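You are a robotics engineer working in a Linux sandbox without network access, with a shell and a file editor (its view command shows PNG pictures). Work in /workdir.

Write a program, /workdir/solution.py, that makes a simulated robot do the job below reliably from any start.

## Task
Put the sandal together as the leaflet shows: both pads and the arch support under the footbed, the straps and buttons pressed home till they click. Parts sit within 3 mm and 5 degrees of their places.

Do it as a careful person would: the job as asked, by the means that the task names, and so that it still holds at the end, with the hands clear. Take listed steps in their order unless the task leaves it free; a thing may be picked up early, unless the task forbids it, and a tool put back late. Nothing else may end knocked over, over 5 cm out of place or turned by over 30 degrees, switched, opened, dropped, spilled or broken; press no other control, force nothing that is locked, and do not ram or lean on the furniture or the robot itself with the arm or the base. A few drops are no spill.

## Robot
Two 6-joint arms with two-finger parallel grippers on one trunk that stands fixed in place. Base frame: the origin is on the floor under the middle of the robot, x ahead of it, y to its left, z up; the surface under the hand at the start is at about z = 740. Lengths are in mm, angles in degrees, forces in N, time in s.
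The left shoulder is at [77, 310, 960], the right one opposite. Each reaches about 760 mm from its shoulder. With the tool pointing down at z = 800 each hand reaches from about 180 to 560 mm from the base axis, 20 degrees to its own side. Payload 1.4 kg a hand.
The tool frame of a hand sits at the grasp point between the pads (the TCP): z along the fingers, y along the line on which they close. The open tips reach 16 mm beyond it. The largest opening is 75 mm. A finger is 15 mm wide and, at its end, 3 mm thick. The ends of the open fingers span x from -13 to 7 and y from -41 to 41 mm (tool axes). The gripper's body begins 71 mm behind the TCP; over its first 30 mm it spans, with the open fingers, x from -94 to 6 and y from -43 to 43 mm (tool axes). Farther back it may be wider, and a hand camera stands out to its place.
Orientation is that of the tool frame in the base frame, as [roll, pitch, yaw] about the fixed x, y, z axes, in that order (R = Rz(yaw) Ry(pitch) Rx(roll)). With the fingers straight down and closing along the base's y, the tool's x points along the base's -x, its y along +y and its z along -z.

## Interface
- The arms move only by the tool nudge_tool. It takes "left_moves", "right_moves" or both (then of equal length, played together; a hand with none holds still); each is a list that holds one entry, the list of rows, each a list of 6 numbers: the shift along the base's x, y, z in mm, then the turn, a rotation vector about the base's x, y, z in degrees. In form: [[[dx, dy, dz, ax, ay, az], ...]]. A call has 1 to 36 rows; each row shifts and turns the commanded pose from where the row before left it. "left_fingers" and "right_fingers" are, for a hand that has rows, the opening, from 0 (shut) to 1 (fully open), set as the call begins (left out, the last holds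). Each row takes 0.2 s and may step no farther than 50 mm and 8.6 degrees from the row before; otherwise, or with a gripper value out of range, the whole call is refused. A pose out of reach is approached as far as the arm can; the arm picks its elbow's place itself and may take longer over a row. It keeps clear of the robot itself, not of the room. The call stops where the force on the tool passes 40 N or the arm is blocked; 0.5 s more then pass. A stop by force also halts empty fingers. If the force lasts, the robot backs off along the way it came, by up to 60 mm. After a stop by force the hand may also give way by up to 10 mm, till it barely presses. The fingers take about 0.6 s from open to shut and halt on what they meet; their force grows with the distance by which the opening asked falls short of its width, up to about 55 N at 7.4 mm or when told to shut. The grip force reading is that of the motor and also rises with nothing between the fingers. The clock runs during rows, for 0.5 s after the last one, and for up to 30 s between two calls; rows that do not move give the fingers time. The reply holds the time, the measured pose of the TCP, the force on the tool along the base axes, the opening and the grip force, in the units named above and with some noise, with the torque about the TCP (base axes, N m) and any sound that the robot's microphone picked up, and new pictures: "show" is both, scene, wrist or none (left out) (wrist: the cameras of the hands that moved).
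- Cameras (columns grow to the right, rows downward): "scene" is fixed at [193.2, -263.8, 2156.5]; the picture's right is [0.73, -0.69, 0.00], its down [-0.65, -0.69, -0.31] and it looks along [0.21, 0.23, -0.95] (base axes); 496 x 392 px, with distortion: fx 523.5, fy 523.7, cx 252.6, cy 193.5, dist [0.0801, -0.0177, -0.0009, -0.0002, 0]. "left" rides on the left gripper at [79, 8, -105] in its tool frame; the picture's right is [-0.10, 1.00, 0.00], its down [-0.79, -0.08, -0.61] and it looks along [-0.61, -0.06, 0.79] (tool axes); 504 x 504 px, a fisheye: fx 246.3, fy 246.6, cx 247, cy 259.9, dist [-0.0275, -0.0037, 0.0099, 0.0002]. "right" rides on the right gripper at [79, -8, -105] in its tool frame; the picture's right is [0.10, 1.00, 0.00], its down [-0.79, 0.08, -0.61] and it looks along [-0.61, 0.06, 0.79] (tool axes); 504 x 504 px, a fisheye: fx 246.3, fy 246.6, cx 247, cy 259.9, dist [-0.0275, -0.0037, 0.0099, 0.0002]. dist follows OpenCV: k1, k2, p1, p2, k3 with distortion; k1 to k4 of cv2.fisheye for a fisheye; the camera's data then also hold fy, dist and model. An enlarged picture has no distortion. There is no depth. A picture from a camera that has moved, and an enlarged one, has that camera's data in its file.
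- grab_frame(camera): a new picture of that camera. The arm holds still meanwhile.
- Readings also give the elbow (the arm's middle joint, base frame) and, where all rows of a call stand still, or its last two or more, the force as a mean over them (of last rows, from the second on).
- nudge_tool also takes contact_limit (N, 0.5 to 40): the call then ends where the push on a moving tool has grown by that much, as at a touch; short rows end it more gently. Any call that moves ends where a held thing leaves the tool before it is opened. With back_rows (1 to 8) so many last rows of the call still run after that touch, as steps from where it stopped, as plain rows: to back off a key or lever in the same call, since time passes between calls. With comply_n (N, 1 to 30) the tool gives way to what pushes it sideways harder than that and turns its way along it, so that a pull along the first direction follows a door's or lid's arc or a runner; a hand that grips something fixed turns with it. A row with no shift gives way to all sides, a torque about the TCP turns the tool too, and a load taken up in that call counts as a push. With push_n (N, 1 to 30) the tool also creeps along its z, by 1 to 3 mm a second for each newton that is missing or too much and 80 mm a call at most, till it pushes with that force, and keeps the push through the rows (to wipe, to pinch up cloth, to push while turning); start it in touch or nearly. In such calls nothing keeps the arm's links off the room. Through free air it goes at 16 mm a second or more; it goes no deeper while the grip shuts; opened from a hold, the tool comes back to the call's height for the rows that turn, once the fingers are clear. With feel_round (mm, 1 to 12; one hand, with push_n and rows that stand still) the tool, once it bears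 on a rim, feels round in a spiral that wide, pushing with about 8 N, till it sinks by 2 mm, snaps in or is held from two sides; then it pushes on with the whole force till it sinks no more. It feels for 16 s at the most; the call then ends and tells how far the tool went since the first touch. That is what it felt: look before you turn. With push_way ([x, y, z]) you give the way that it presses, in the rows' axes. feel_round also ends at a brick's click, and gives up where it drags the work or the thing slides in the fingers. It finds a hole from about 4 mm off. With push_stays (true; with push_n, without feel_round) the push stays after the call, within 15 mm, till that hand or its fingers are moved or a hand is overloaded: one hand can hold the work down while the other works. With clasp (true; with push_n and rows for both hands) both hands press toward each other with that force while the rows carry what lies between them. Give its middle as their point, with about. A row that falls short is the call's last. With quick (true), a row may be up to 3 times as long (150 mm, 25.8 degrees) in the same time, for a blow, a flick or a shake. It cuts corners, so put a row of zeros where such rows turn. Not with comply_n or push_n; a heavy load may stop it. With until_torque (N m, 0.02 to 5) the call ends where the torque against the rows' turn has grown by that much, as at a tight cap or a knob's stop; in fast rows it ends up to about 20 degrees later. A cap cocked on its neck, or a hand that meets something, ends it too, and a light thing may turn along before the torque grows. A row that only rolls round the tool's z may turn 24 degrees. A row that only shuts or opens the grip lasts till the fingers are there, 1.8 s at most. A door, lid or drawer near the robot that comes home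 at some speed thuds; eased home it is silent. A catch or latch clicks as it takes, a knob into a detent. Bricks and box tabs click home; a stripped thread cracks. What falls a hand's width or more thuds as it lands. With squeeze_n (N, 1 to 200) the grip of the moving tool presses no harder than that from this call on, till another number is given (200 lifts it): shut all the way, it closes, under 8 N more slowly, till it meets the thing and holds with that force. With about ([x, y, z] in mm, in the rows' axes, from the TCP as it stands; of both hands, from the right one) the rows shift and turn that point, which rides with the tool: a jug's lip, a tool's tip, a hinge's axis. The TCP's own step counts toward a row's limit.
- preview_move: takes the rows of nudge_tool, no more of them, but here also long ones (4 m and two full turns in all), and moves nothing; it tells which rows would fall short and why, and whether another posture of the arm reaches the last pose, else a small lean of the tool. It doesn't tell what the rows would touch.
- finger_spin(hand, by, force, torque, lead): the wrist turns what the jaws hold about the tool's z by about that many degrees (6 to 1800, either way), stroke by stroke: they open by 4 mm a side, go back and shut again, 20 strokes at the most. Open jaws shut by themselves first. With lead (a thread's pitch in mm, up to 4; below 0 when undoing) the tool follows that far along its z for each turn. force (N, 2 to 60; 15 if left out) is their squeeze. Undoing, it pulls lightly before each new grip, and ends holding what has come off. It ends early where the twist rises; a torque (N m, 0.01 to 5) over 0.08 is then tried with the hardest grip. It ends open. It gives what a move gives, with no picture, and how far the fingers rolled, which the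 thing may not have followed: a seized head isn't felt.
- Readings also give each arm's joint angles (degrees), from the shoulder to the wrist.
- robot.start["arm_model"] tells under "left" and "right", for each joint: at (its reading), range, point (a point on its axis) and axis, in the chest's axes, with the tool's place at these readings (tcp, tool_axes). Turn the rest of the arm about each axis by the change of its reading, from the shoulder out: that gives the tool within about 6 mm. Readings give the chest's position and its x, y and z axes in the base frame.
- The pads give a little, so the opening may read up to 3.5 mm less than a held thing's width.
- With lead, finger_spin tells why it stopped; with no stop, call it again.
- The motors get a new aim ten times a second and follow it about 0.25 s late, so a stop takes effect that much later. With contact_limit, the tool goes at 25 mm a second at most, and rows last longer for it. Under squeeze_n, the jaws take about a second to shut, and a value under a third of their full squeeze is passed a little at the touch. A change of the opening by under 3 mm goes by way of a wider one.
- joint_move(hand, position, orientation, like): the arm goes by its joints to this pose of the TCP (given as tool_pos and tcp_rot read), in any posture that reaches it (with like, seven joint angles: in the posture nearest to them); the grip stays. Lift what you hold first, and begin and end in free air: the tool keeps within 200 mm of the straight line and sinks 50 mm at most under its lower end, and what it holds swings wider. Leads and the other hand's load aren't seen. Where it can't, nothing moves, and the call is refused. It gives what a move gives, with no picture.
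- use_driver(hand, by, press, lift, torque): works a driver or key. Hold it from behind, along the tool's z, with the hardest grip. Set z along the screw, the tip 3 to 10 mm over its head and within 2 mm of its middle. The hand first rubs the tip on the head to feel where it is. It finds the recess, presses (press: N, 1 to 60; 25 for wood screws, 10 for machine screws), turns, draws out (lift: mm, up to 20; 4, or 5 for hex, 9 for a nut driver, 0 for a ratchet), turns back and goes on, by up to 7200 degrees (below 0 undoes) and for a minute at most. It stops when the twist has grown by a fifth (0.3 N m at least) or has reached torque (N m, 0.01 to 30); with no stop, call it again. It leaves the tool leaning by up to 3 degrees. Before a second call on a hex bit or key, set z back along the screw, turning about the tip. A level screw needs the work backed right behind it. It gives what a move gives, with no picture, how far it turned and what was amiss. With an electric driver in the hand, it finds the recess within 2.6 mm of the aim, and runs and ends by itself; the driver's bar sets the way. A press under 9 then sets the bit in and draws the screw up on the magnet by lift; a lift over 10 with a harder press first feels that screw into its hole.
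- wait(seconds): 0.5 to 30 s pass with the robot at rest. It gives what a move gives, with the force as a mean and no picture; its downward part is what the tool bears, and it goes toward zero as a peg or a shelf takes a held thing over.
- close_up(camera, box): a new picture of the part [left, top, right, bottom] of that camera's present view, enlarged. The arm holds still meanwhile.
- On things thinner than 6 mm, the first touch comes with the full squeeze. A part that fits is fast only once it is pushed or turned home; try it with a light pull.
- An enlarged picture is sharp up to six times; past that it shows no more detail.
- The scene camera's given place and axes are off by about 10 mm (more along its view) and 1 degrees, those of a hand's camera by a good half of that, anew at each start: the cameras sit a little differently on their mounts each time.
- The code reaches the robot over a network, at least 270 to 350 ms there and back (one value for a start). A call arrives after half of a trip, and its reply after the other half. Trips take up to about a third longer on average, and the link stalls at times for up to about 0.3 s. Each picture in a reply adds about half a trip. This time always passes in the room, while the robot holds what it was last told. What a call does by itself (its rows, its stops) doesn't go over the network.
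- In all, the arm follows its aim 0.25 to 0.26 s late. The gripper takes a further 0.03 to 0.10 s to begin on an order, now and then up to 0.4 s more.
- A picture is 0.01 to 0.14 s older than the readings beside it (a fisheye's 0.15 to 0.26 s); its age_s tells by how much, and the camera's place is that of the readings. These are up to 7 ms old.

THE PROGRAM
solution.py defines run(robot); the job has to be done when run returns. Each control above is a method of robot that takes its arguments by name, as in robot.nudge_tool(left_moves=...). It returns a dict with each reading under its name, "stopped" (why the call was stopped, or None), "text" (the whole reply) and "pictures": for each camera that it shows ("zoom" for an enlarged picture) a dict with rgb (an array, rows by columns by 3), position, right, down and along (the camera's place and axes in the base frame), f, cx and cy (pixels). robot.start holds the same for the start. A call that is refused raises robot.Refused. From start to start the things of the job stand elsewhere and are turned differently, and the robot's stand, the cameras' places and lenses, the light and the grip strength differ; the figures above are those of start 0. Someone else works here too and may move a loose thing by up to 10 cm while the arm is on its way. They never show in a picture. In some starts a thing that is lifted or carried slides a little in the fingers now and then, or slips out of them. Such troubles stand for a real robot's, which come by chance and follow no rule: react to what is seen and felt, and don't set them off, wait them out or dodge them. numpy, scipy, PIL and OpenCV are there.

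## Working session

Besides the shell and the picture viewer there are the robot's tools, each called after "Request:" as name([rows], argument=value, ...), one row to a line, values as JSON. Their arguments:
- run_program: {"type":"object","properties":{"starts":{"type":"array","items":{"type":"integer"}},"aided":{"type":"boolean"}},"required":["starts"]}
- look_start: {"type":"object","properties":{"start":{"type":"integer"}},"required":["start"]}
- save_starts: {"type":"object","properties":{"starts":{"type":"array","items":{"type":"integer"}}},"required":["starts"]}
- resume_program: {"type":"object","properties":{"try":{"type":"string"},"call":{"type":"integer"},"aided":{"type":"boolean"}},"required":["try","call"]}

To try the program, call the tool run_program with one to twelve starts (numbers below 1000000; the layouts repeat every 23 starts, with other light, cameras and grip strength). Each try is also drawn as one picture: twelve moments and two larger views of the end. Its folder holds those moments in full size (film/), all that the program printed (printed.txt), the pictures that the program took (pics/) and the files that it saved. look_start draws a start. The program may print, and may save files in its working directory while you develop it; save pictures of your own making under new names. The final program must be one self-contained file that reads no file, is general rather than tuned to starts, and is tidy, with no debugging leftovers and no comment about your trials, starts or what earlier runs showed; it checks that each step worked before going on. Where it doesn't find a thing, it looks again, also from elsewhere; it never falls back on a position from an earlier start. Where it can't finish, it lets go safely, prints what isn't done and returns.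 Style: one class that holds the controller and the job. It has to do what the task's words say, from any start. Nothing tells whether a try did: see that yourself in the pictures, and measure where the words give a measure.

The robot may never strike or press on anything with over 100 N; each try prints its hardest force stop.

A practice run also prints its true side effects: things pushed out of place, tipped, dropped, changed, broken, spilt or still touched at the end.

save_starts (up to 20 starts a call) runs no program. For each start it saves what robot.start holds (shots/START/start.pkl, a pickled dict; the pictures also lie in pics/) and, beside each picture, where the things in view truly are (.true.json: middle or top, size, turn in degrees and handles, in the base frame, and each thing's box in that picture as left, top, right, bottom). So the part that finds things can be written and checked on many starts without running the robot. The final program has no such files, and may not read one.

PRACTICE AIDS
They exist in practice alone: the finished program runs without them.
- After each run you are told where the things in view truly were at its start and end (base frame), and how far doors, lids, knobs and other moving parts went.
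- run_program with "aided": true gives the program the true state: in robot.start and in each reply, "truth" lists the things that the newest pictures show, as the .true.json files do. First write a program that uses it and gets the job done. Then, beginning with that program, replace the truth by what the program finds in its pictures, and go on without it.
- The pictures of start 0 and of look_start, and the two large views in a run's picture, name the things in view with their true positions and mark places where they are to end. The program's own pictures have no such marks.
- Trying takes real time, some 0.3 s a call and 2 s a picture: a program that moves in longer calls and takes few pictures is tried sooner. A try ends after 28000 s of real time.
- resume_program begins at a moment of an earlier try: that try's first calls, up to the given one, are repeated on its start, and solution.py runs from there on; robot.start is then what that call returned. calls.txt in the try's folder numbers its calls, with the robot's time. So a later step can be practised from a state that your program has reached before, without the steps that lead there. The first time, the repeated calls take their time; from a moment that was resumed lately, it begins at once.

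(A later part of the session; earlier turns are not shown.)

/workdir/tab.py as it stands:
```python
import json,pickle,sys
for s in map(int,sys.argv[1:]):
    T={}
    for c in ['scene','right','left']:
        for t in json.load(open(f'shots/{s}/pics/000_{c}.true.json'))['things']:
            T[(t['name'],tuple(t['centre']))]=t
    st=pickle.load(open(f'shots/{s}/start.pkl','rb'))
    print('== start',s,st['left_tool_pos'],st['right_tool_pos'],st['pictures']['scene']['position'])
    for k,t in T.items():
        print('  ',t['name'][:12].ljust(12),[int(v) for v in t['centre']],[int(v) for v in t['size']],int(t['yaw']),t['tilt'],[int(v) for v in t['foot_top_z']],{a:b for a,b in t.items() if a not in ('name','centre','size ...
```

View /workdir/pics/m0.png

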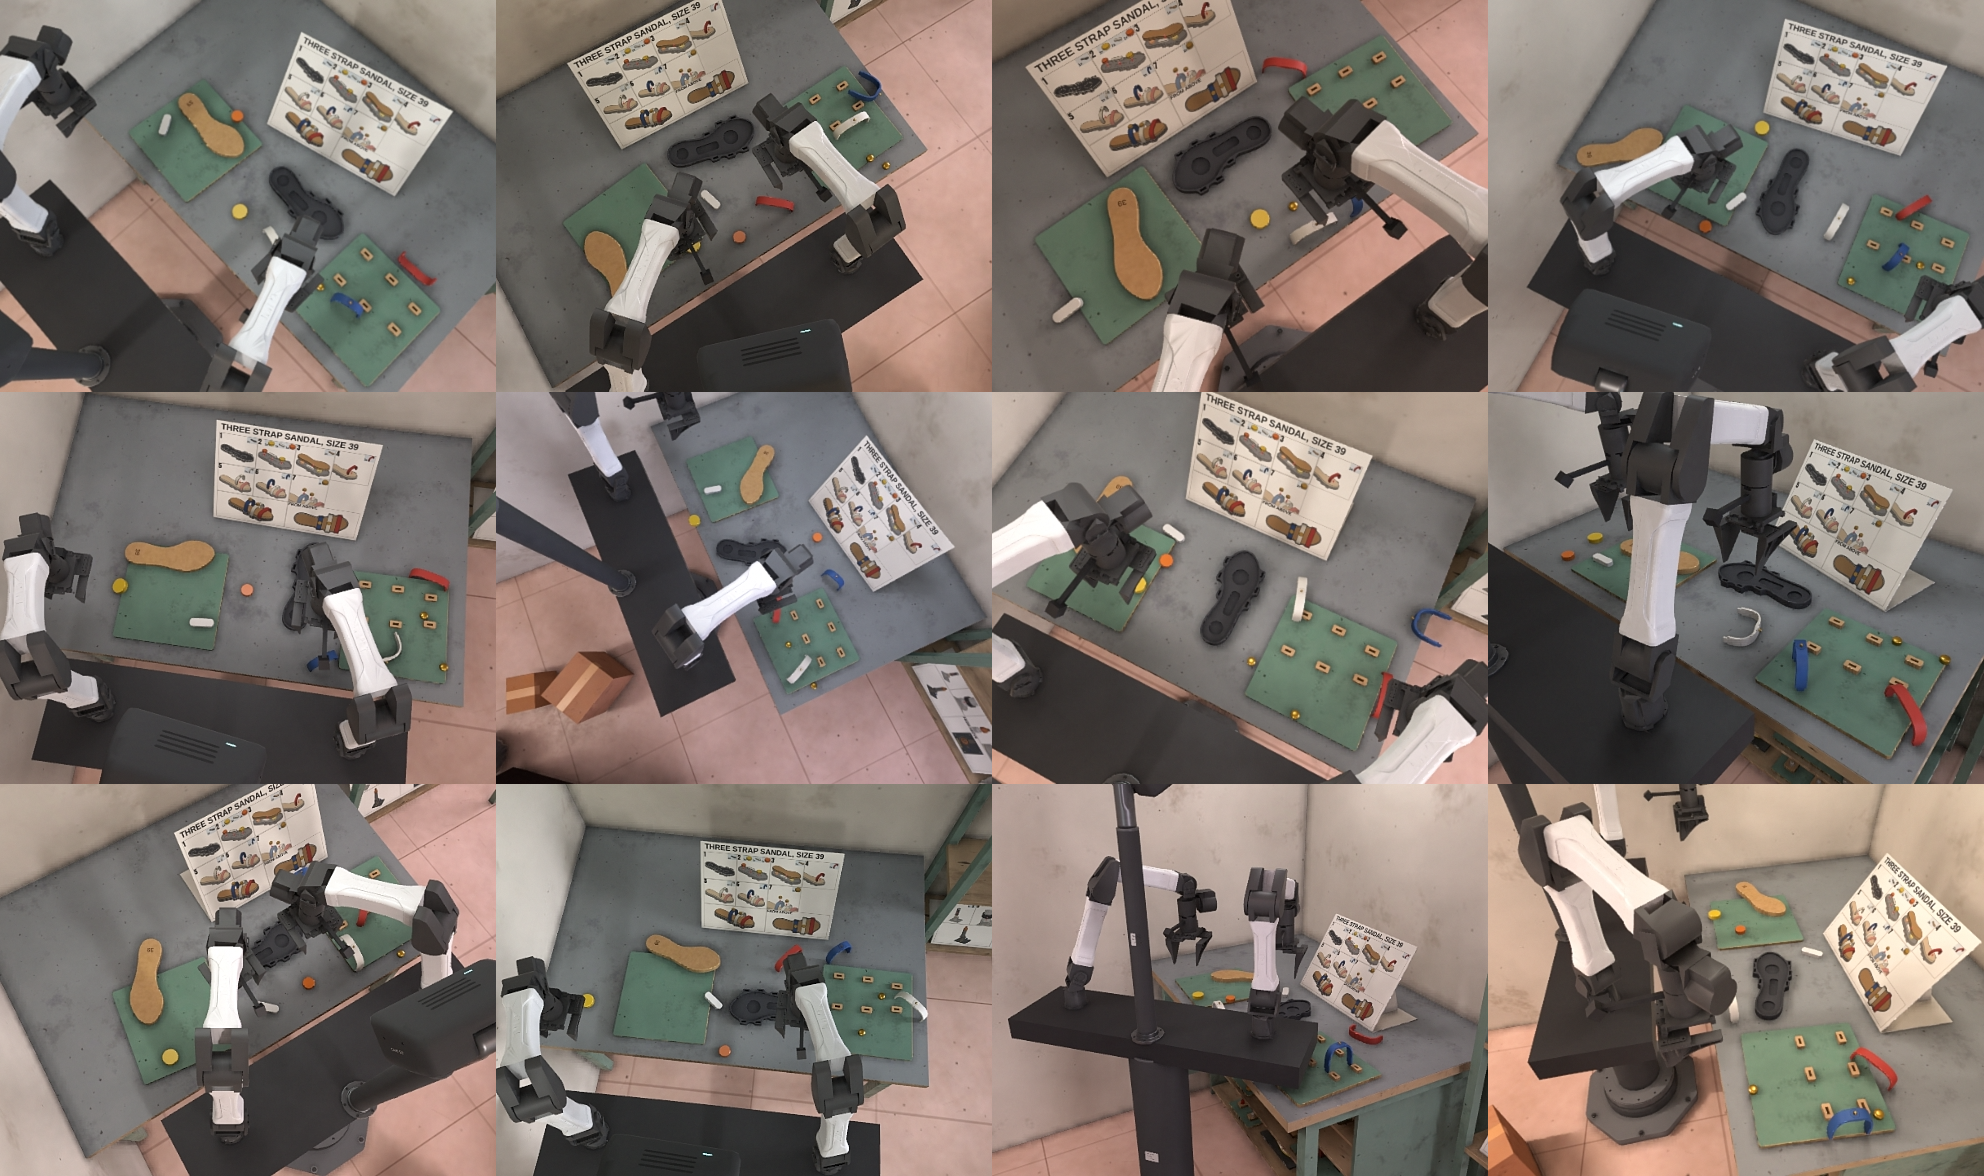

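View /workdir/runs/004_start0/film.png

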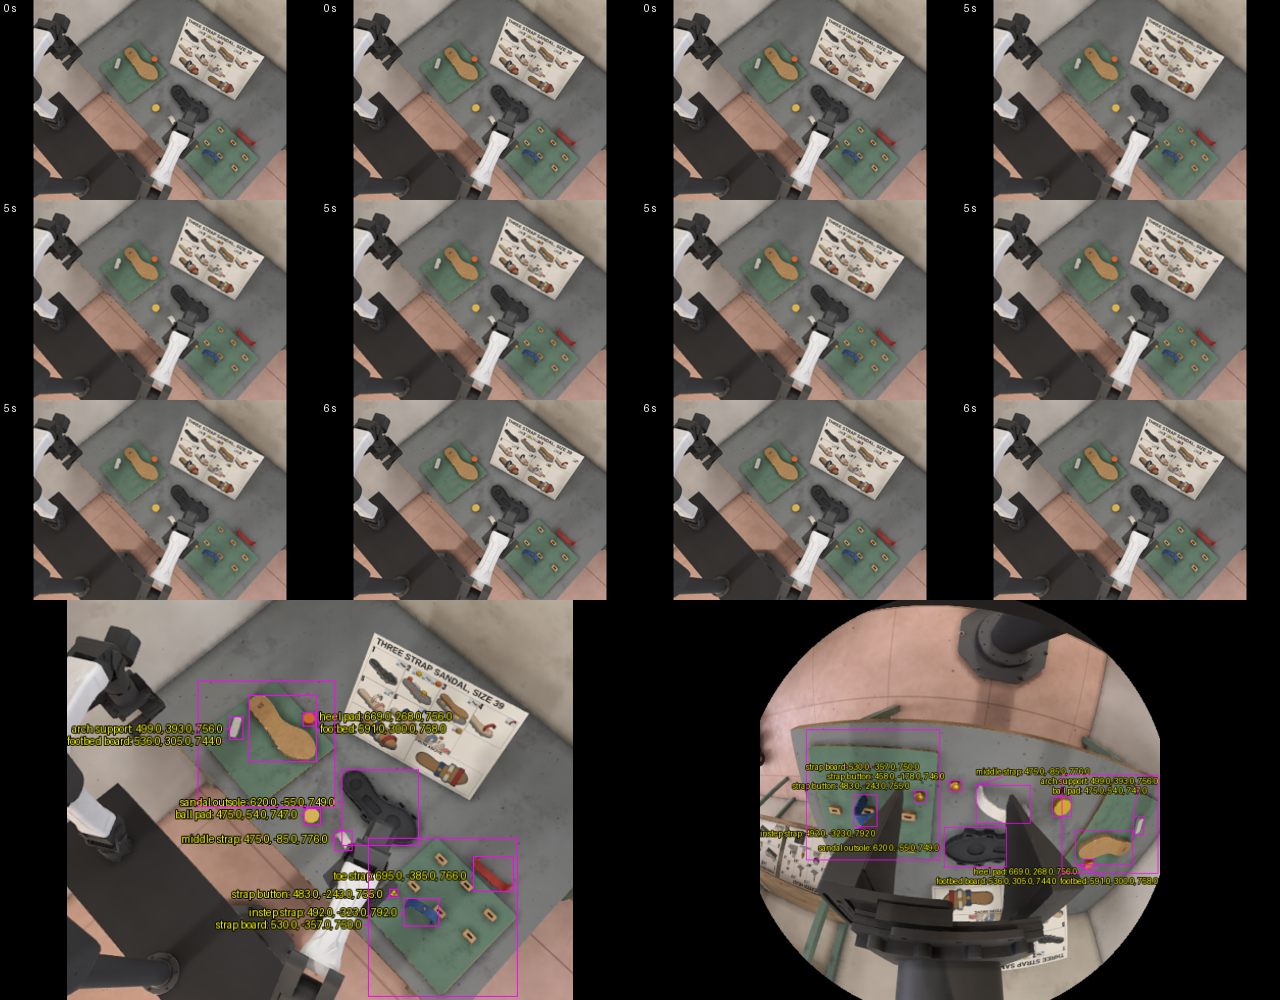

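```bash
cd /workdir; cat > mont.py <<'E'
import cv2,sys,numpy as np
def mont(files,out,cols=3,size=None):
    ims=[cv2.imread(f) if isinstance(f,str) else f for f in files]
    if size: ims=[cv2.resize(i,(size,int(size*i.shape[0]/i.shape[1])),interpolation=cv2.INTER_AREA if size<i.shape[1] else cv2.INTER_CUBIC) for i in ims]
    h=max(i.shape[0] for i in ims); w=max(i.shape[1] for i in ims)
    rows=(len(ims)+cols-1)//cols
    M=np.zeros((rows*h,cols*w,3),np.uint8)
    for k,i in enumerate(ims):
        M[k//cols*h:k//cols*h+i.shape[0],k%cols*w:k%cols*w+i.shape[1]]=i
        if isinstance(files[k],str): cv2.putText(M,files[k].split('/')[-1][:-4],(k%cols*w+3,k//cols*h+12),0,0.45,(0,255,255),1)
    cv2.imwrite(out,M)
if __name__=='__main__':
    mont(sys.argv[4:],sys.argv[1],int(sys.argv[2]),int(sys.argv[3]) or None)
E
python3 mont.py pics/a.png 3 0 runs/004_start0/pics/00[1-6]_zoom.png; python3 mont.py pics/b.png 3 0 runs/004_start0/pics/00[7-9]_zoom.png runs/004_start0/pics/01*_zoom.png
```

```text
(no output)
```

View /workdir/pics/a.png

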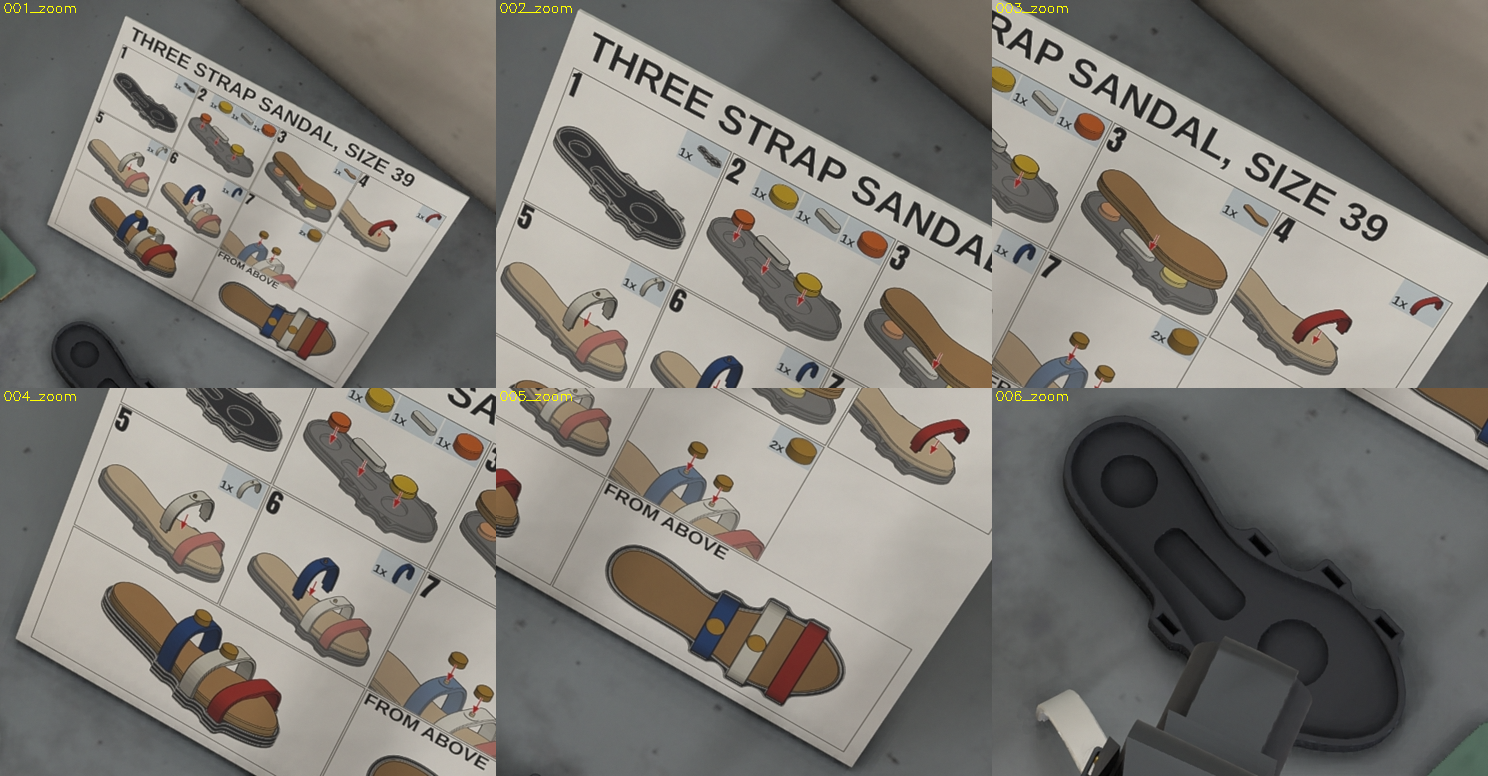

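View /workdir/pics/b.png

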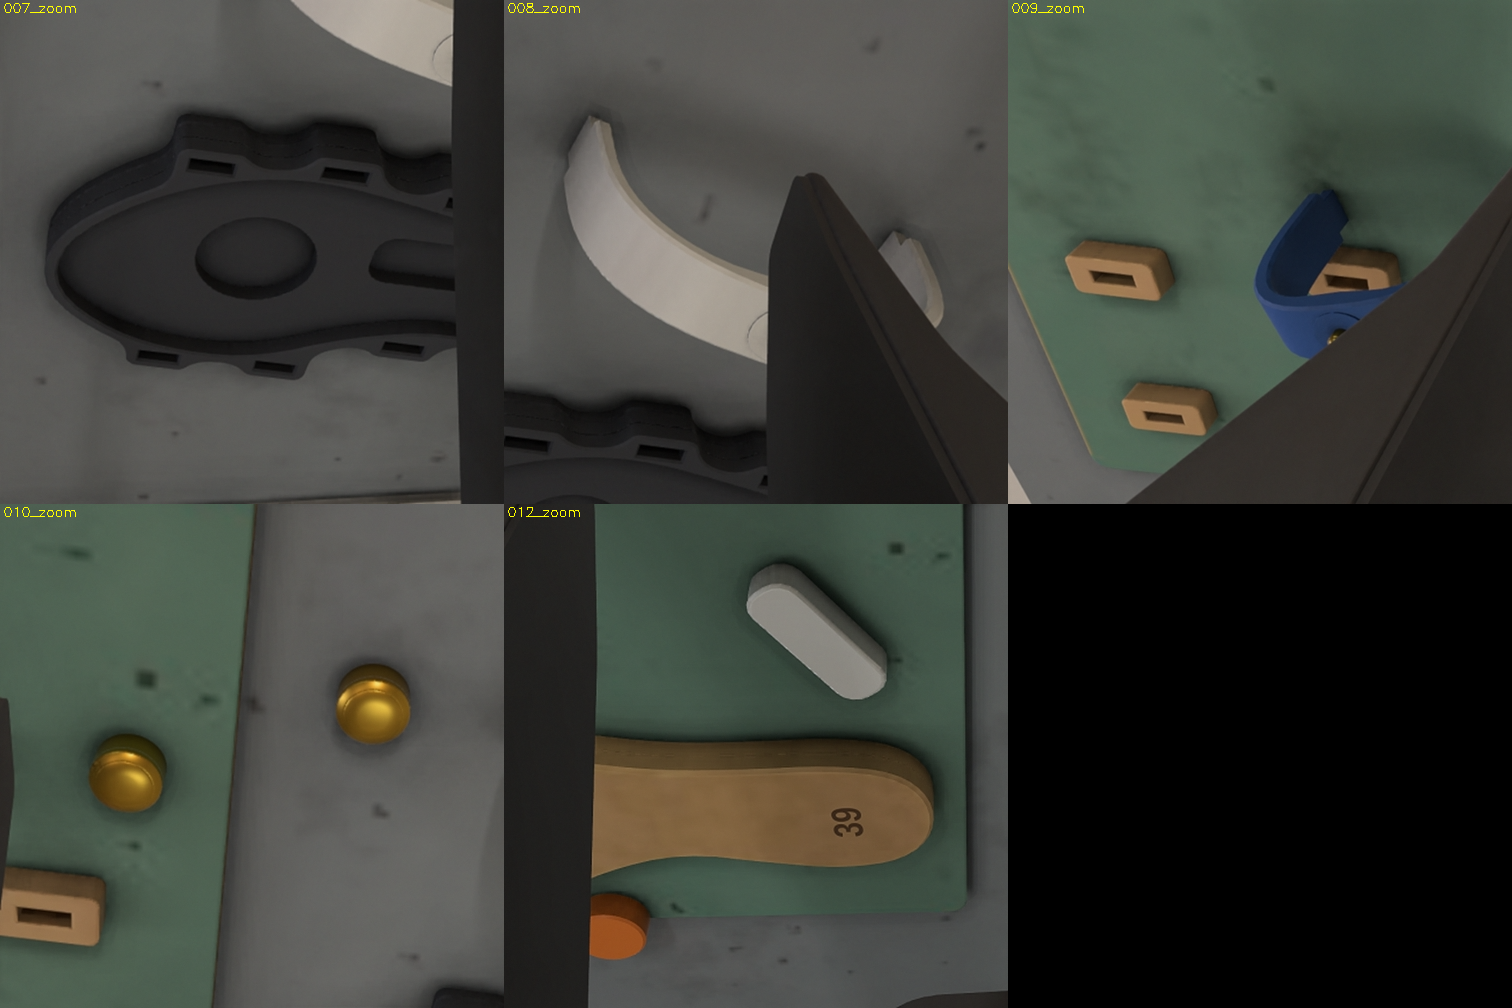

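```bash
cd /workdir; cat > tab2.py <<'E'
import json,pickle,sys,numpy as np
def truth(s):
    T={}
    for c in ['scene','right','left']:
        for t in json.load(open(f'shots/{s}/pics/000_{c}.true.json'))['things']:
            T[(t['name'],tuple(t['centre']))]=t
    return list(T.values())
if __name__=='__main__':
  for name in ['sandal outsole','footbed','heel pad','ball pad','arch support','toe strap','middle strap','instep strap','strap button']:
    print(name)
    out=[]
    for s in range(0,23):
        for t in truth(s):
            if t['name']==name: out.append(f"{s}:({int(t['centre'][0])},{int(t['centre'][1])},{int(t['centre'][2])}) y{int(t['yaw'])}"+(f" T{t['tilt']}" if t['tilt'] else ''))
    print('; '.join(out))
E
python3 tab2.py; python3 tab.py 0 23 1 24
```

```text
sandal outsole
0:(620,-55,749) y-93; 1:(542,-188,749) y-102; 2:(596,-181,749) y89; 3:(468,-36,749) y-175; 4:(463,-162,749) y-12; 5:(398,-45,749) y-32; 6:(451,15,749) y2; 7:(561,-154,749) y94; 8:(440,-38,749) y-90; 9:(482,-126,749) y91; 10:(386,-260,749) y-42; 11:(484,-206,749) y71; 12:(630,-1,749) y92; 13:(432,-29,749) y19; 14:(475,-84,749) y168; 15:(554,-29,749) y-98; 16:(672,-148,749) y-81; 17:(551,-47,749) y40; 18:(585,0,749) y-89; 19:(542,-245,749) y-98; 20:(446,-59,749) y-78; 21:(470,-118,749) y-91; 22:(540,-53,749) y-91
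footbed
0:(591,300,758) y-93; 1:(368,226,758) y-5; 2:(530,96,758) y162; 3:(368,449,749) y-50; 4:(499,234,758) y-86; 5:(547,228,758) y-136; 6:(503,426,758) y-179; 7:(474,144,758) y-82; 8:(531,295,758) y148; 9:(635,178,757) y-106 T8; 10:(627,-49,758) y95; 11:(550,226,758) y-66; 12:(534,347,758) y100; 13:(480,207,758) y-151; 14:(596,116,758) y-13; 15:(386,-51,749) y-94; 16:(584,240,758) y-60; 17:(531,258,758) y-92; 18:(620,291,758) y86; 19:(527,74,758) y62; 20:(345,303,758) y93; 21:(525,169,757) y-105 T9; 22:(580,252,758) y61
heel pad
0:(669,268,756) y-96; 1:(270,-112,747) y-152; 2:(328,105,747) y-107; 3:(273,120,747) y-140; 4:(429,2,747) y74; 5:(646,-94,747) y1; 6:(464,212,754) y-36 T28; 7:(332,355,747) y-49; 8:(290,-91,747) y-92; 9:(334,4,747) y-15; 10:(433,-66,756) y-162; 11:(447,54,756) y55; 12:(406,-9,747) y-123; 13:(376,407,756) y-59; 14:(431,46,747) y176; 15:(552,375,756) y15; 16:(373,65,747) y-83; 17:(437,356,756) y-11; 18:(386,519,747) y-80; 19:(375,-101,747) y-42; 20:(288,-27,747) y-165; 21:(298,406,747) y-112; 22:(350,-38,747) y-163
ball pad
0:(475,54,747) y-180; 1:(319,10,756) y-40; 2:(418,-162,747) y119; 3:(611,107,747) y-146; 4:(390,355,754) y42 T22; 5:(253,158,747) y99; 6:(374,242,756) y-12; 7:(438,377,747) y-169; 8:(308,345,756) y-51; 9:(448,449,747) y84; 10:(424,55,756) y10; 11:(376,162,756) y-130; 12:(399,385,756) y114; 13:(252,162,756) y72; 14:(376,133,756) y127; 15:(575,202,756) y76; 16:(406,-89,747) y0; 17:(367,330,756) y42; 18:(409,162,756) y-22; 19:(381,175,756) y-75; 20:(446,306,756) y116; 21:(347,277,756) y106; 22:(336,46,747) y151
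arch support
0:(499,393,756) y-149; 1:(404,-99,747) y15; 2:(486,276,753) y92 T10; 3:(375,74,756) y-24; 4:(318,111,756) y96; 5:(365,240,756) y-12; 6:(544,235,747) y-101; 7:(371,250,756) y93; 8:(292,49,747) y-135; 9:(487,59,754) y-127 T15; 10:(563,-237,747) y-171; 11:(644,-98,747) y143; 12:(360,462,755) y109 T15; 13:(284,356,756) y-60; 14:(409,333,756) y-120; 15:(552,266,756) y-161; 16:(487,0,747) y176; 17:(622,150,753) y49 T14; 18:(502,414,756) y-29; 19:(336,21,756) y-4; 20:(474,227,751) y96 T29; 21:(255,262,756) y179; 22:(410,182,756) y102
toe strap
0:(695,-385,766) y-178 T179; 1:(293,-242,766) y137; 2:(683,-422,766) y136; 3:(577,-379,771) y-123 T5; 4:(523,-492,771) y-17 T5; 5:(393,-271,771) y-32 T5; 6:(387,-408,771) y99 T5; 7:(388,-593,771) y-38 T5; 8:(398,-349,775) y-132; 9:(652,-163,766) y50; 10:(326,-550,751) y-29 T90; 11:(634,-534,771) y-149 T5; 12:(439,-260,775) y-168; 13:(457,-478,766) y101; 14:(407,-287,771) y20 T5; 15:(343,-380,775) y86; 16:(503,-191,766) y41; 17:(509,-295,775) y-45; 18:(439,-450,771) y-108 T5; 19:(389,-227,766) y-59; 20:(268,-236,771) y-39 T5; 21:(348,-530,771) y179 T5; 22:(364,-237,771) y20 T5
middle strap
0:(475,-85,776) y164; 1:(367,-549,785) y-2; 2:(331,-243,776) y-8; 3:(446,-203,776) y-95; 4:(310,-381,760) y-30 T90; 5:(368,-490,785) y114; 6:(518,-143,780) y-74 T5; 7:(402,-223,751) y-78 T90; 8:(299,-237,785) y85; 9:(526,-545,780) y140 T5; 10:(291,-80,776) y126; 11:(355,-270,776) y-177; 12:(457,-379,785) y80; 13:(401,-293,785) y-26; 14:(659,-133,776) y4; 15:(408,-253,785) y77; 16:(551,-481,785) y103; 17:(654,-264,780) y-139 T5; 18:(477,-180,780) y164 T5; 19:(411,-448,780) y-156 T5; 20:(506,-272,776) y166; 21:(496,-564,780) y-112 T5; 22:(453,-440,785) y-161
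instep strap
0:(492,-323,792) y-166; 1:(442,-660,757) y118 T90; 2:(344,-347,783) y-101; 3:(423,-382,792) y76; 4:(258,-226,783) y-147; 5:(615,-265,783) y21; 6:(600,-452,751) y90 T90; 7:(357,-394,792) y128; 8:(569,-241,783) y-180; 9:(683,-321,783) y-144; 10:(114,-503,792) y-136; 11:(524,-653,792) y-93; 12:(450,-465,783) y-94; 13:(562,-254,787) y-93 T7; 14:(323,-497,783) y174; 15:(293,-232,787) y-89 T7; 16:(457,-600,783) y88; 17:(433,-475,792) y89; 18:(635,-292,758) y175 T101; 19:(272,-410,783) y-178; 20:(255,-410,792) y-36; 21:(401,-422,792) y-164; 22:(344,-386,792) y175
strap button
0:(483,-243,755) y9; 0:(458,-178,746) y-131; 1:(262,-544,755) y29; 1:(221,-572,746) y-179; 2:(400,-241,746) y159; 2:(521,-355,746) y3; 3:(315,-305,755) y99; 3:(438,-455,755) y124; 4:(291,-544,755) y178; 4:(424,-487,755) y-58; 5:(393,-564,746) y2; 5:(374,-405,755) y175; 6:(260,-248,755) y180; 6:(327,-103,746) y-134; 7:(566,-503,755) y155; 7:(575,-599,755) y49; 8:(227,-369,746) y50; 8:(516,-357,755) y-112; 9:(557,-461,755) y57; 9:(434,-402,755) y155; 10:(284,-361,746) y39 T180; 10:(187,-192,746) y-41; 11:(601,-630,755) y5; 11:(360,-527,755) y14; 12:(531,79,746) y-78; 12:(520,-324,755) y-16; 13:(524,-197,755) y-95; 13:(362,-428,755) y148; 14:(399,-564,746) y60; 14:(448,-416,755) y117; 15:(497,-398,755) y-124; 15:(589,-370,746) y71; 16:(518,-419,755) y-9; 16:(433,-461,755) y-19; 17:(329,-407,746) y-87; 17:(325,-142,746) y-48; 18:(417,-69,746) y2; 18:(340,-242,751) y69 T40; 19:(280,-542,746) y7; 19:(324,-687,755) y145; 20:(485,-392,751) y127 T40; 20:(190,-383,751) y-17 T39; 21:(224,-122,746) y-56; 21:(301,-517,755) y-36; 22:(428,-533,746) y174; 22:(586,-373,751) y51 T37
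== start 0 [265.7, 453.1, 1007.4] [352.1, -179.7, 958.2] [ 193.2 -263.8 2156.5]
   sandal outso [620, -55, 749] [263, 117, 19] -93 0 [740, 759] 
   heel pad     [669, 268, 756] [34, 34, 14] -96 0 [749, 763] 
   ball pad     [475, 54, 747] [42, 42, 14] -180 0 [740, 754] 
   arch support [499, 393, 756] [66, 22, 14] -149 0 [749, 763] 
   footbed      [591, 300, 758] [252, 92, 18] -93 0 [749, 767] 
   instep strap [492, -323, 792] [22, 81, 86] -166 0 [749, 835] 
   middle strap [475, -85, 776] [22, 107, 72] 164 0 [740, 812] 
   toe strap    [695, -385, 766] [22, 105, 53] -178 179 [739, 794] 
   strap button [483, -243, 755] [20, 20, 12] 9 0 [749, 761] 
   strap button [458, -178, 746] [20, 20, 12] -131 0 [740, 752] 
   strap board  [530, -357, 750] [280, 280, 20] -92 0 [740, 760] 
   footbed boar [536, 305, 744] [280, 280, 9] -95 0 [740, 749] 
== start 23 [266.2, 455.2, 956.8] [350.3, -183.9, 958.1] [ 380.4 -289.6 1812.6]
   sandal outso [620, -55, 749] [263, 117, 19] -93 0 [740, 759] 
   heel pad     [669, 268, 756] [34, 34, 14] -96 0 [749, 763] 
   ball pad     [475, 54, 747] [42, 42, 14] -180 0 [740, 754] 
   arch support [499, 393, 756] [66, 22, 14] -149 0 [749, 763] 
   footbed      [591, 300, 758] [252, 92, 18] -93 0 [749, 767] 
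   instep strap [492, -323, 792] [22, 81, 86] -166 0 [749, 835] 
   middle strap [475, -85, 776] [22, 107, 72] 164 0 [740, 812] 
   toe strap    [695, -385, 766] [22, 105, 53] -178 179 [739, 794] 
   strap button [483, -243, 755] [20, 20, 12] 9 0 [749, 761] 
   strap button [458, -178, 746] [20, 20, 12] -131 0 [740, 752] 
   strap board  [530, -357, 750] [280, 280, 20] -92 0 [740, 760] 
   footbed boar [536, 305, 744] [280, 280, 9] -95 0 [740, 749] 
== start 1 [275.1, 5.4, 959.0] [279.5, -279.4, 993.3] [  47.6  -10.4 2192. ]
   sandal outso [542, -188, 749] [263, 117, 19] -102 0 [740, 759] 
   heel pad     [270, -112, 747] [34, 34, 14] -152 0 [740, 754] 
   ball pad     [319, 10, 756] [42, 42, 14] -40 0 [749, 763] 
   arch support [404, -99, 747] [66, 22, 14] 15 0 [740, 754] 
   footbed      [368, 226, 758] [252, 92, 18] -5 0 [749, 767] 
   instep strap [442, -660, 757] [22, 81, 86] 118 90 [740, 774] 
   middle strap [367, -549, 785] [22, 107, 72] -2 0 [749, 821] 
   toe strap    [293, -242, 766] [22, 105, 53] 137 0 [740, 793] 
   strap button [262, -544, 755] [20, 20, 12] 29 0 [749, 761] 
   strap button [221, -572, 746] [20, 20, 12] -179 0 [740, 752] 
   footbed boar [444, 126, 744] [280, 280, 9] -84 0 [740, 749] 
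   strap board  [395, -517, 750] [280, 280, 20] -88 0 [740, 760] 
== start 24 [272.4, -17.1, 959.7] [288.3, -323.1, 958.7] [ -25.4 -177.5 2187.7]
   sandal outso [542, -188, 749] [263, 117, 19] -102 0 [740, 759] 
   heel pad     [270, -112, 747] [34, 34, 14] -152 0 [740, 754] 
   ball pad     [319, 10, 756] [42, 42, 14] -40 0 [749, 763] 
   arch support [404, -99, 747] [66, 22, 14] 15 0 [740, 754] 
   footbed      [368, 226, 758] [252, 92, 18] -5 0 [749, 767] 
   instep strap [442, -660, 757] [22, 81, 86] 118 90 [740, 774] 
   middle strap [367, -549, 785] [22, 107, 72] -2 0 [749, 821] 
   toe strap    [293, -242, 766] [22, 105, 53] 137 0 [740, 793] 
   strap button [262, -544, 755] [20, 20, 12] 29 0 [749, 761] 
   strap button [221, -572, 746] [20, 20, 12] -179 0 [740, 752] 
   strap board  [395, -517, 750] [280, 280, 20] -88 0 [740, 760] 
   footbed boar [444, 126, 744] [280, 280, 9] -84 0 [740, 749] 
```

```bash
cd /workdir; python3 - <<'E'
import pickle,numpy as np
from tab2 import truth
from scipy.spatial.transform import Rotation as Ro
S={}
for s in range(40):
    for t in truth(s): S.setdefault(t['name'],set()).add(tuple(t['size']))
print(S)
for s in range(0,12):
    st=pickle.load(open(f'shots/{s}/start.pkl','rb'))
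    o=[]
    for h in ['left','right']:
        p=st['pictures'][h]; R=Ro.from_euler('xyz',st[h+'_tcp_rot'],degrees=True).as_matrix()
        o.append((np.round(R.T@(p['position']-st[h+'_tool_pos']),1).tolist(),np.round(R.T@p['along'],3).tolist(),p['f'],p['cx'],p['cy'],p['rgb'].shape[0]))
    print(s,o,st['chest position'],st['pictures']['scene']['f'],st['pictures']['scene']['rgb'].shape)
for s in range(23):
    print(s,[(t['name'][:5],t['centre'][:2],t['yaw']) for t in truth(s) if 'board' in t['name'] or 'leaf' in t['name']])
E
cat > solution.py <<'E'
import numpy as np, pickle, time, os
from scipy.spatial.transform import Rotation as Ro
def run(robot):
    print(os.getcwd(), os.cpu_count())
    print(robot.start['truth'])
    log=[]
    def call(name,**k):
        t=time.time()
        r=getattr(robot,name)(**k)
        log.append((name,k,{a:b for a,b in r.items()}))
        print(name,{a:(np.round(np.sum(b[0],0),2).tolist() if 'moves' in a else b) for a,b in k.items()},'->',r.get('right_tool_pos'),r.get('right_tcp_rot'),r.get('right_joint angles'),r.get('right_force'),r.get('stopped'),r.get('time'),round(time.time()-t,2))
        return r
    def mv(d,n=1,**k): return call('nudge_tool',right_moves=[[(np.array(d,float)/n).tolist()]*n],**k)
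    r=mv([0,0,0,0,0,0]); print(r['text']); print(r.keys())
    mv([0,0,0,0,0,0])
    mv([50,0,-60,0,0,0],4)
    mv([0,0,0,0,0,0])
    mv([0,0,0,0,0,0])
    for ax in range(3):
        for sg in (1,-1):
            for i in range(8):
                d=[0]*6; d[ax]=sg*1.5
                mv(d)
    for ax in range(3,6):
        for sg in (1,-1):
            for i in range(5):
                d=[0]*6; d[ax]=sg*1.0
                mv(d)
    print(robot.preview_move(right_moves=[[[100,0,-120,0,0,0],[50,0,0,0,0,0],[50,0,0,0,0,0],[50,0,0,0,0,0]]]))
    for f in (1,0.6,0.3,0.0):
        mv([0]*6,4,right_fingers=f,show='wrist')
        call('close_up',camera='right',box=[147,160,347,360])
    pickle.dump(log,open('log.pkl','wb'))
E
```

```text
{'sandal outsole': {(263.0, 117.0, 19.0)}, 'heel pad': {(34.0, 34.0, 14.0)}, 'ball pad': {(42.0, 42.0, 14.0)}, 'arch support': {(66.0, 22.0, 14.0)}, 'footbed': {(252.0, 92.0, 18.0)}, 'instep strap': {(22.0, 81.0, 86.0)}, 'middle strap': {(22.0, 107.0, 72.0)}, 'toe strap': {(22.0, 105.0, 53.0)}, 'strap button': {(20.0, 20.0, 12.0)}, 'strap board': {(280.0, 280.0, 20.0)}, 'footbed board': {(280.0, 280.0, 9.0)}, 'sandal leaflet': {(420.0, 193.0, 265.0)}}
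0 [([79.2, 6.6, -104.7], [-0.61, -0.059, 0.79], 246.3, 247.0, 259.9, 504), ([79.9, -7.8, -104.4], [-0.61, 0.06, 0.79], 246.3, 247.0, 259.9, 504)] [-0.0, -0.1, 960.1] 523.5 (392, 496, 3)
1 [([80.4, 6.3, -104.8], [-0.609, -0.059, 0.791], 246.3, 247.0, 259.9, 504), ([79.7, -7.4, -104.8], [-0.61, 0.06, 0.79], 246.3, 247.0, 259.9, 504)] [0.0, -0.1, 960.1] 523.5 (392, 496, 3)
2 [([79.8, 9.2, -104.6], [-0.61, -0.059, 0.791], 246.3, 247.0, 259.9, 504), ([78.9, -7.5, -104.8], [-0.609, 0.06, 0.791], 246.3, 247.0, 259.9, 504)] [-0.1, -0.0, 960.0] 495.9 (392, 496, 3)
3 [([79.8, 8.6, -104.8], [-0.61, -0.06, 0.79], 246.3, 247.0, 259.9, 504), ([78.8, -7.8, -104.6], [-0.611, 0.06, 0.79], 246.3, 247.0, 259.9, 504)] [0.2, 0.0, 960.0] 523.5 (392, 496, 3)
4 [([81.4, 8.0, -103.9], [-0.608, -0.06, 0.792], 246.3, 247.0, 259.9, 504), ([78.9, -7.8, -104.6], [-0.608, 0.06, 0.791], 246.3, 247.0, 259.9, 504)] [-0.2, -0.1, 959.8] 523.5 (392, 496, 3)
5 [([79.7, 6.8, -104.8], [-0.609, -0.06, 0.791], 246.3, 247.0, 259.9, 504), ([79.2, -7.6, -104.8], [-0.609, 0.06, 0.791], 246.3, 247.0, 259.9, 504)] [-0.1, 0.0, 959.9] 314.6 (392, 496, 3)
6 [([78.8, 9.2, -104.9], [-0.608, -0.06, 0.792], 246.3, 247.0, 259.9, 504), ([78.7, -7.7, -104.9], [-0.608, 0.06, 0.791], 246.3, 247.0, 259.9, 504)] [-0.1, 0.1, 960.2] 467.2 (392, 496, 3)
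7 [([77.6, 8.0, -104.9], [-0.608, -0.06, 0.792], 246.3, 247.0, 259.9, 504), ([79.3, -8.3, -104.6], [-0.609, 0.06, 0.791], 246.3, 247.0, 259.9, 504)] [0.1, 0.1, 960.2] 457.7 (392, 496, 3)
8 [([79.9, 6.5, -105.0], [-0.607, -0.059, 0.792], 246.3, 247.0, 259.9, 504), ([79.4, -7.3, -104.6], [-0.608, 0.059, 0.792], 246.3, 247.0, 259.9, 504)] [0.1, 0.1, 960.0] 510.6 (392, 496, 3)
9 [([81.2, 7.9, -104.2], [-0.609, -0.061, 0.791], 246.3, 247.0, 259.9, 504), ([79.1, -7.2, -104.8], [-0.609, 0.058, 0.791], 246.3, 247.0, 259.9, 504)] [-0.0, -0.1, 960.1] 492.6 (392, 496, 3)
10 [([80.5, 8.3, -104.8], [-0.608, -0.059, 0.792], 246.3, 247.0, 259.9, 504), ([79.1, -7.0, -104.8], [-0.608, 0.059, 0.792], 246.3, 247.0, 259.9, 504)] [0.1, 0.1, 959.8] 523.5 (392, 496, 3)
11 [([78.8, 8.9, -104.6], [-0.609, -0.058, 0.791], 246.3, 247.0, 259.9, 504), ([78.8, -7.9, -105.0], [-0.609, 0.06, 0.791], 246.3, 247.0, 259.9, 504)] [0.1, -0.0, 959.9] 379.4 (392, 496, 3)
0 [('strap', [530.0, -357.0], -92.0), ('footb', [536.0, 305.0], -95.0)]
1 [('footb', [444.0, 126.0], -84.0), ('strap', [395.0, -517.0], -88.0)]
2 [('footb', [529.0, 118.0], -87.0), ('strap', [497.0, -535.0], -93.0)]
3 [('footb', [438.0, 208.0], -90.0), ('strap', [436.0, -410.0], -88.0)]
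4 [('footb', [388.0, 208.0], -90.0), ('strap', [388.0, -412.0], -90.0)]
5 [('footb', [453.0, 258.0], -92.0), ('strap', [438.0, -412.0], -90.0)]
6 [('strap', [388.0, -262.0], -90.0), ('footb', [388.0, 358.0], -90.0)]
7 [('footb', [438.0, 158.0], -90.0), ('strap', [438.0, -466.0], -89.0), ('sanda', [797.0, -254.0], -104.0)]
8 [('footb', [399.0, 281.0], -98.0), ('strap', [388.0, -362.0], -90.0), ('sanda', [699.0, -160.0], -90.0)]
9 [('strap', [507.0, -415.0], -91.0), ('footb', [488.0, 208.0], -90.0)]
10 [('strap', [116.0, -427.0], -132.0), ('footb', [542.0, 13.0], -138.0), ('sanda', [579.0, -489.0], -134.0)]
11 [('strap', [494.0, -515.0], -94.0), ('footb', [506.0, 115.0], -93.0)]
12 [('footb', [517.0, 355.0], -74.0), ('strap', [483.0, -314.0], -91.0)]
13 [('footb', [363.0, 292.0], -87.0), ('strap', [398.0, -325.0], -86.0)]
14 [('strap', [504.0, -398.0], -88.0), ('footb', [486.0, 212.0], -91.0)]
15 [('strap', [425.0, -349.0], -89.0), ('footb', [458.0, 308.0], -96.0)]
16 [('footb', [538.0, 158.0], -90.0), ('strap', [543.0, -457.0], -94.0)]
17 [('footb', [477.0, 262.0], -94.0), ('strap', [515.0, -357.0], -80.0)]
18 [('strap', [482.0, -309.0], -95.0), ('footb', [482.0, 297.0], -89.0)]
19 [('footb', [458.0, 113.0], -100.0), ('strap', [451.0, -589.0], -91.0)]
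20 [('strap', [338.0, -362.0], -90.0), ('footb', [320.0, 303.0], -90.0), ('sanda', [660.0, -33.0], -87.0)]
21 [('footb', [378.0, 198.0], -93.0), ('strap', [363.0, -424.0], -88.0)]
22 [('strap', [438.0, -362.0], -90.0), ('footb', [467.0, 266.0], -99.0)]
```

Request:
run_program(starts=[0], aided=true)

```text
start 0: the program ran to its end; ended at 100 s after 92 calls; force stops 0; side effects: none; picture: runs/005_start0/film.png
truly, at the start (base frame, mm): sandal outsole middle [620.0, -55.0, 749.0], turned -93.0 degrees; heel pad middle [669.0, 268.0, 756.0], turned -96.0 degrees; ball pad middle [475.0, 54.0, 747.0], turned -180.0 degrees; arch support middle [499.0, 393.0, 756.0], turned -149.0 degrees; footbed middle [591.0, 300.0, 758.0], turned -93.0 degrees; instep strap middle [492.0, -323.0, 792.0], turned -166.0 degrees; middle strap middle [475.0, -85.0, 776.0], turned 164.0 degrees; toe strap middle [695.0, -385.0, 766.0], turned -178.0 degrees; strap button middle [483.0, -243.0, 755.0], turned 9.0 degrees; strap button middle [458.0, -178.0, 746.0], turned -131.0 degrees; strap board middle [530.0, -357.0, 750.0], turned -92.0 degrees; footbed board middle [536.0, 305.0, 744.0], turned -95.0 degrees
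truly, at the end (base frame, mm): sandal outsole middle [620.0, -55.0, 749.0], turned -93.0 degrees; heel pad middle [669.0, 268.0, 756.0], turned -96.0 degrees; ball pad middle [475.0, 54.0, 747.0], turned -180.0 degrees; arch support middle [499.0, 393.0, 756.0], turned -149.0 degrees; footbed middle [591.0, 300.0, 758.0], turned -93.0 degrees; instep strap middle [492.0, -323.0, 792.0], turned -166.0 degrees; middle strap middle [475.0, -85.0, 776.0], turned 164.0 degrees; toe strap middle [695.0, -385.0, 766.0], turned -178.0 degrees; strap button middle [483.0, -243.0, 755.0], turned 9.0 degrees; strap button middle [458.0, -178.0, 746.0], turned -131.0 degrees; strap board middle [530.0, -357.0, 750.0], turned -92.0 degrees; footbed board middle [536.0, 305.0, 744.0], turned -95.0 degrees
], 'size': [66.0, 22.0, 14.0], 'yaw': -149.0, 'tilt': 0, 'foot_top_z': [749.0, 763.0]}, {'name': 'footbed', 'centre': [591.0, 300.0, 758.0], 'size': [252.0, 92.0, 18.0], 'yaw': -93.0, 'tilt': 0, 'foot_top_z': [749.0, 767.0]}, {'name': 'instep strap', 'centre': [492.0, -323.0, 792.0], 'size': [22.0, 81.0, 86.0], 'yaw': -166.0, 'tilt': 0, 'foot_top_z': [749.0, 835.0]}, {'name': 'middle strap', 'centre': [475.0, -85.0, 776.0], 'size': [22.0, 107.0, 72.0], 'yaw': 164.0, 'tilt': 0, 'foot_top_z': [740.0, 812.0]}, {'name': 'toe strap', 'centre': [695.0, -385.0, 766.0], 'size': [22.0, 105.0, 53.0], 'yaw': -178.0, 'tilt': 179, 'foot_top_z': [739.0, 794.0]}, {'name': 'strap button', 'centre': [483.0, -243.0, 755.0], 'size': [20.0, 20.0, 12.0], 'yaw': 9.0, 'tilt': 0, 'foot_top_z': [749.0, 761.0]}, {'name': 'strap button', 'centre': [458.0, -178.0, 746.0], 'size': [20.0, 20.0, 12.0], 'yaw': -131.0, 'tilt': 0, 'foot_top_z': [740.0, 752.0]}, {'name': 'strap board', 'centre': [530.0, -357.0, 750.0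], 'size': [280.0, 280.0, 20.0], 'yaw': -92.0, 'tilt': 0, 'foot_top_z': [740.0, 760.0]}, {'name': 'footbed board', 'centre': [536.0, 305.0, 744.0], 'size': [280.0, 280.0, 9.0], 'yaw': -95.0, 'tilt': 0, 'foot_top_z': [740.0, 749.0]}], 'pictures': {}}
nudge_tool {'right_moves': [0.0, 0.0, 0.0, 0.0, 0.0, 0.0], 'right_fingers': 1, 'show': 'wrist'} -> [401.4, -178.7, 897.9] [179.4, 0.0, -178.9] [17.3, 30.9, 0.0, 83.9, 65.0, 89.4, 16.2] [4.3, 0.9, 1.1] None 91.5 2.28
close_up {'camera': 'right', 'box': [147, 160, 347, 360]} -> None None None None None None 1.49
nudge_tool {'right_moves': [0.0, 0.0, 0.0, 0.0, 0.0, 0.0], 'right_fingers': 0.6, 'show': 'wrist'} -> [401.1, -179.1, 897.7] [179.4, 0.0, -178.9] [17.3, 30.9, 0.0, 83.9, 65.0, 89.4, 16.2] [5.3, 1.5, 0.6] None 94.1 2.3
close_up {'camera': 'right', 'box': [147, 160, 347, 360]} -> None None None None None None 1.21
nudge_tool {'right_moves': [0.0, 0.0, 0.0, 0.0, 0.0, 0.0], 'right_fingers': 0.3, 'show': 'wrist'} -> [401.0, -179.2, 897.9] [179.5, 0.0, -178.9] [17.3, 30.9, 0.0, 84.0, 65.1, 89.5, 16.2] [4.3, 0.6, -0.8] None 96.7 2.3
close_up {'camera': 'right', 'box': [147, 160, 347, 360]} -> None None None None None None 1.34
nudge_tool {'right_moves': [0.0, 0.0, 0.0, 0.0, 0.0, 0.0], 'right_fingers': 0.0, 'show': 'wrist'} -> [401.2, -180.1, 898.1] [179.4, 0.0, -179.1] [17.1, 30.9, 0.0, 83.9, 65.0, 89.4, 16.2] [5.3, 1.4, 0.2] None 99.3 2.63
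close_up {'camera': 'right', 'box': [147, 160, 347, 360]} -> None None None None None None 1.41
```

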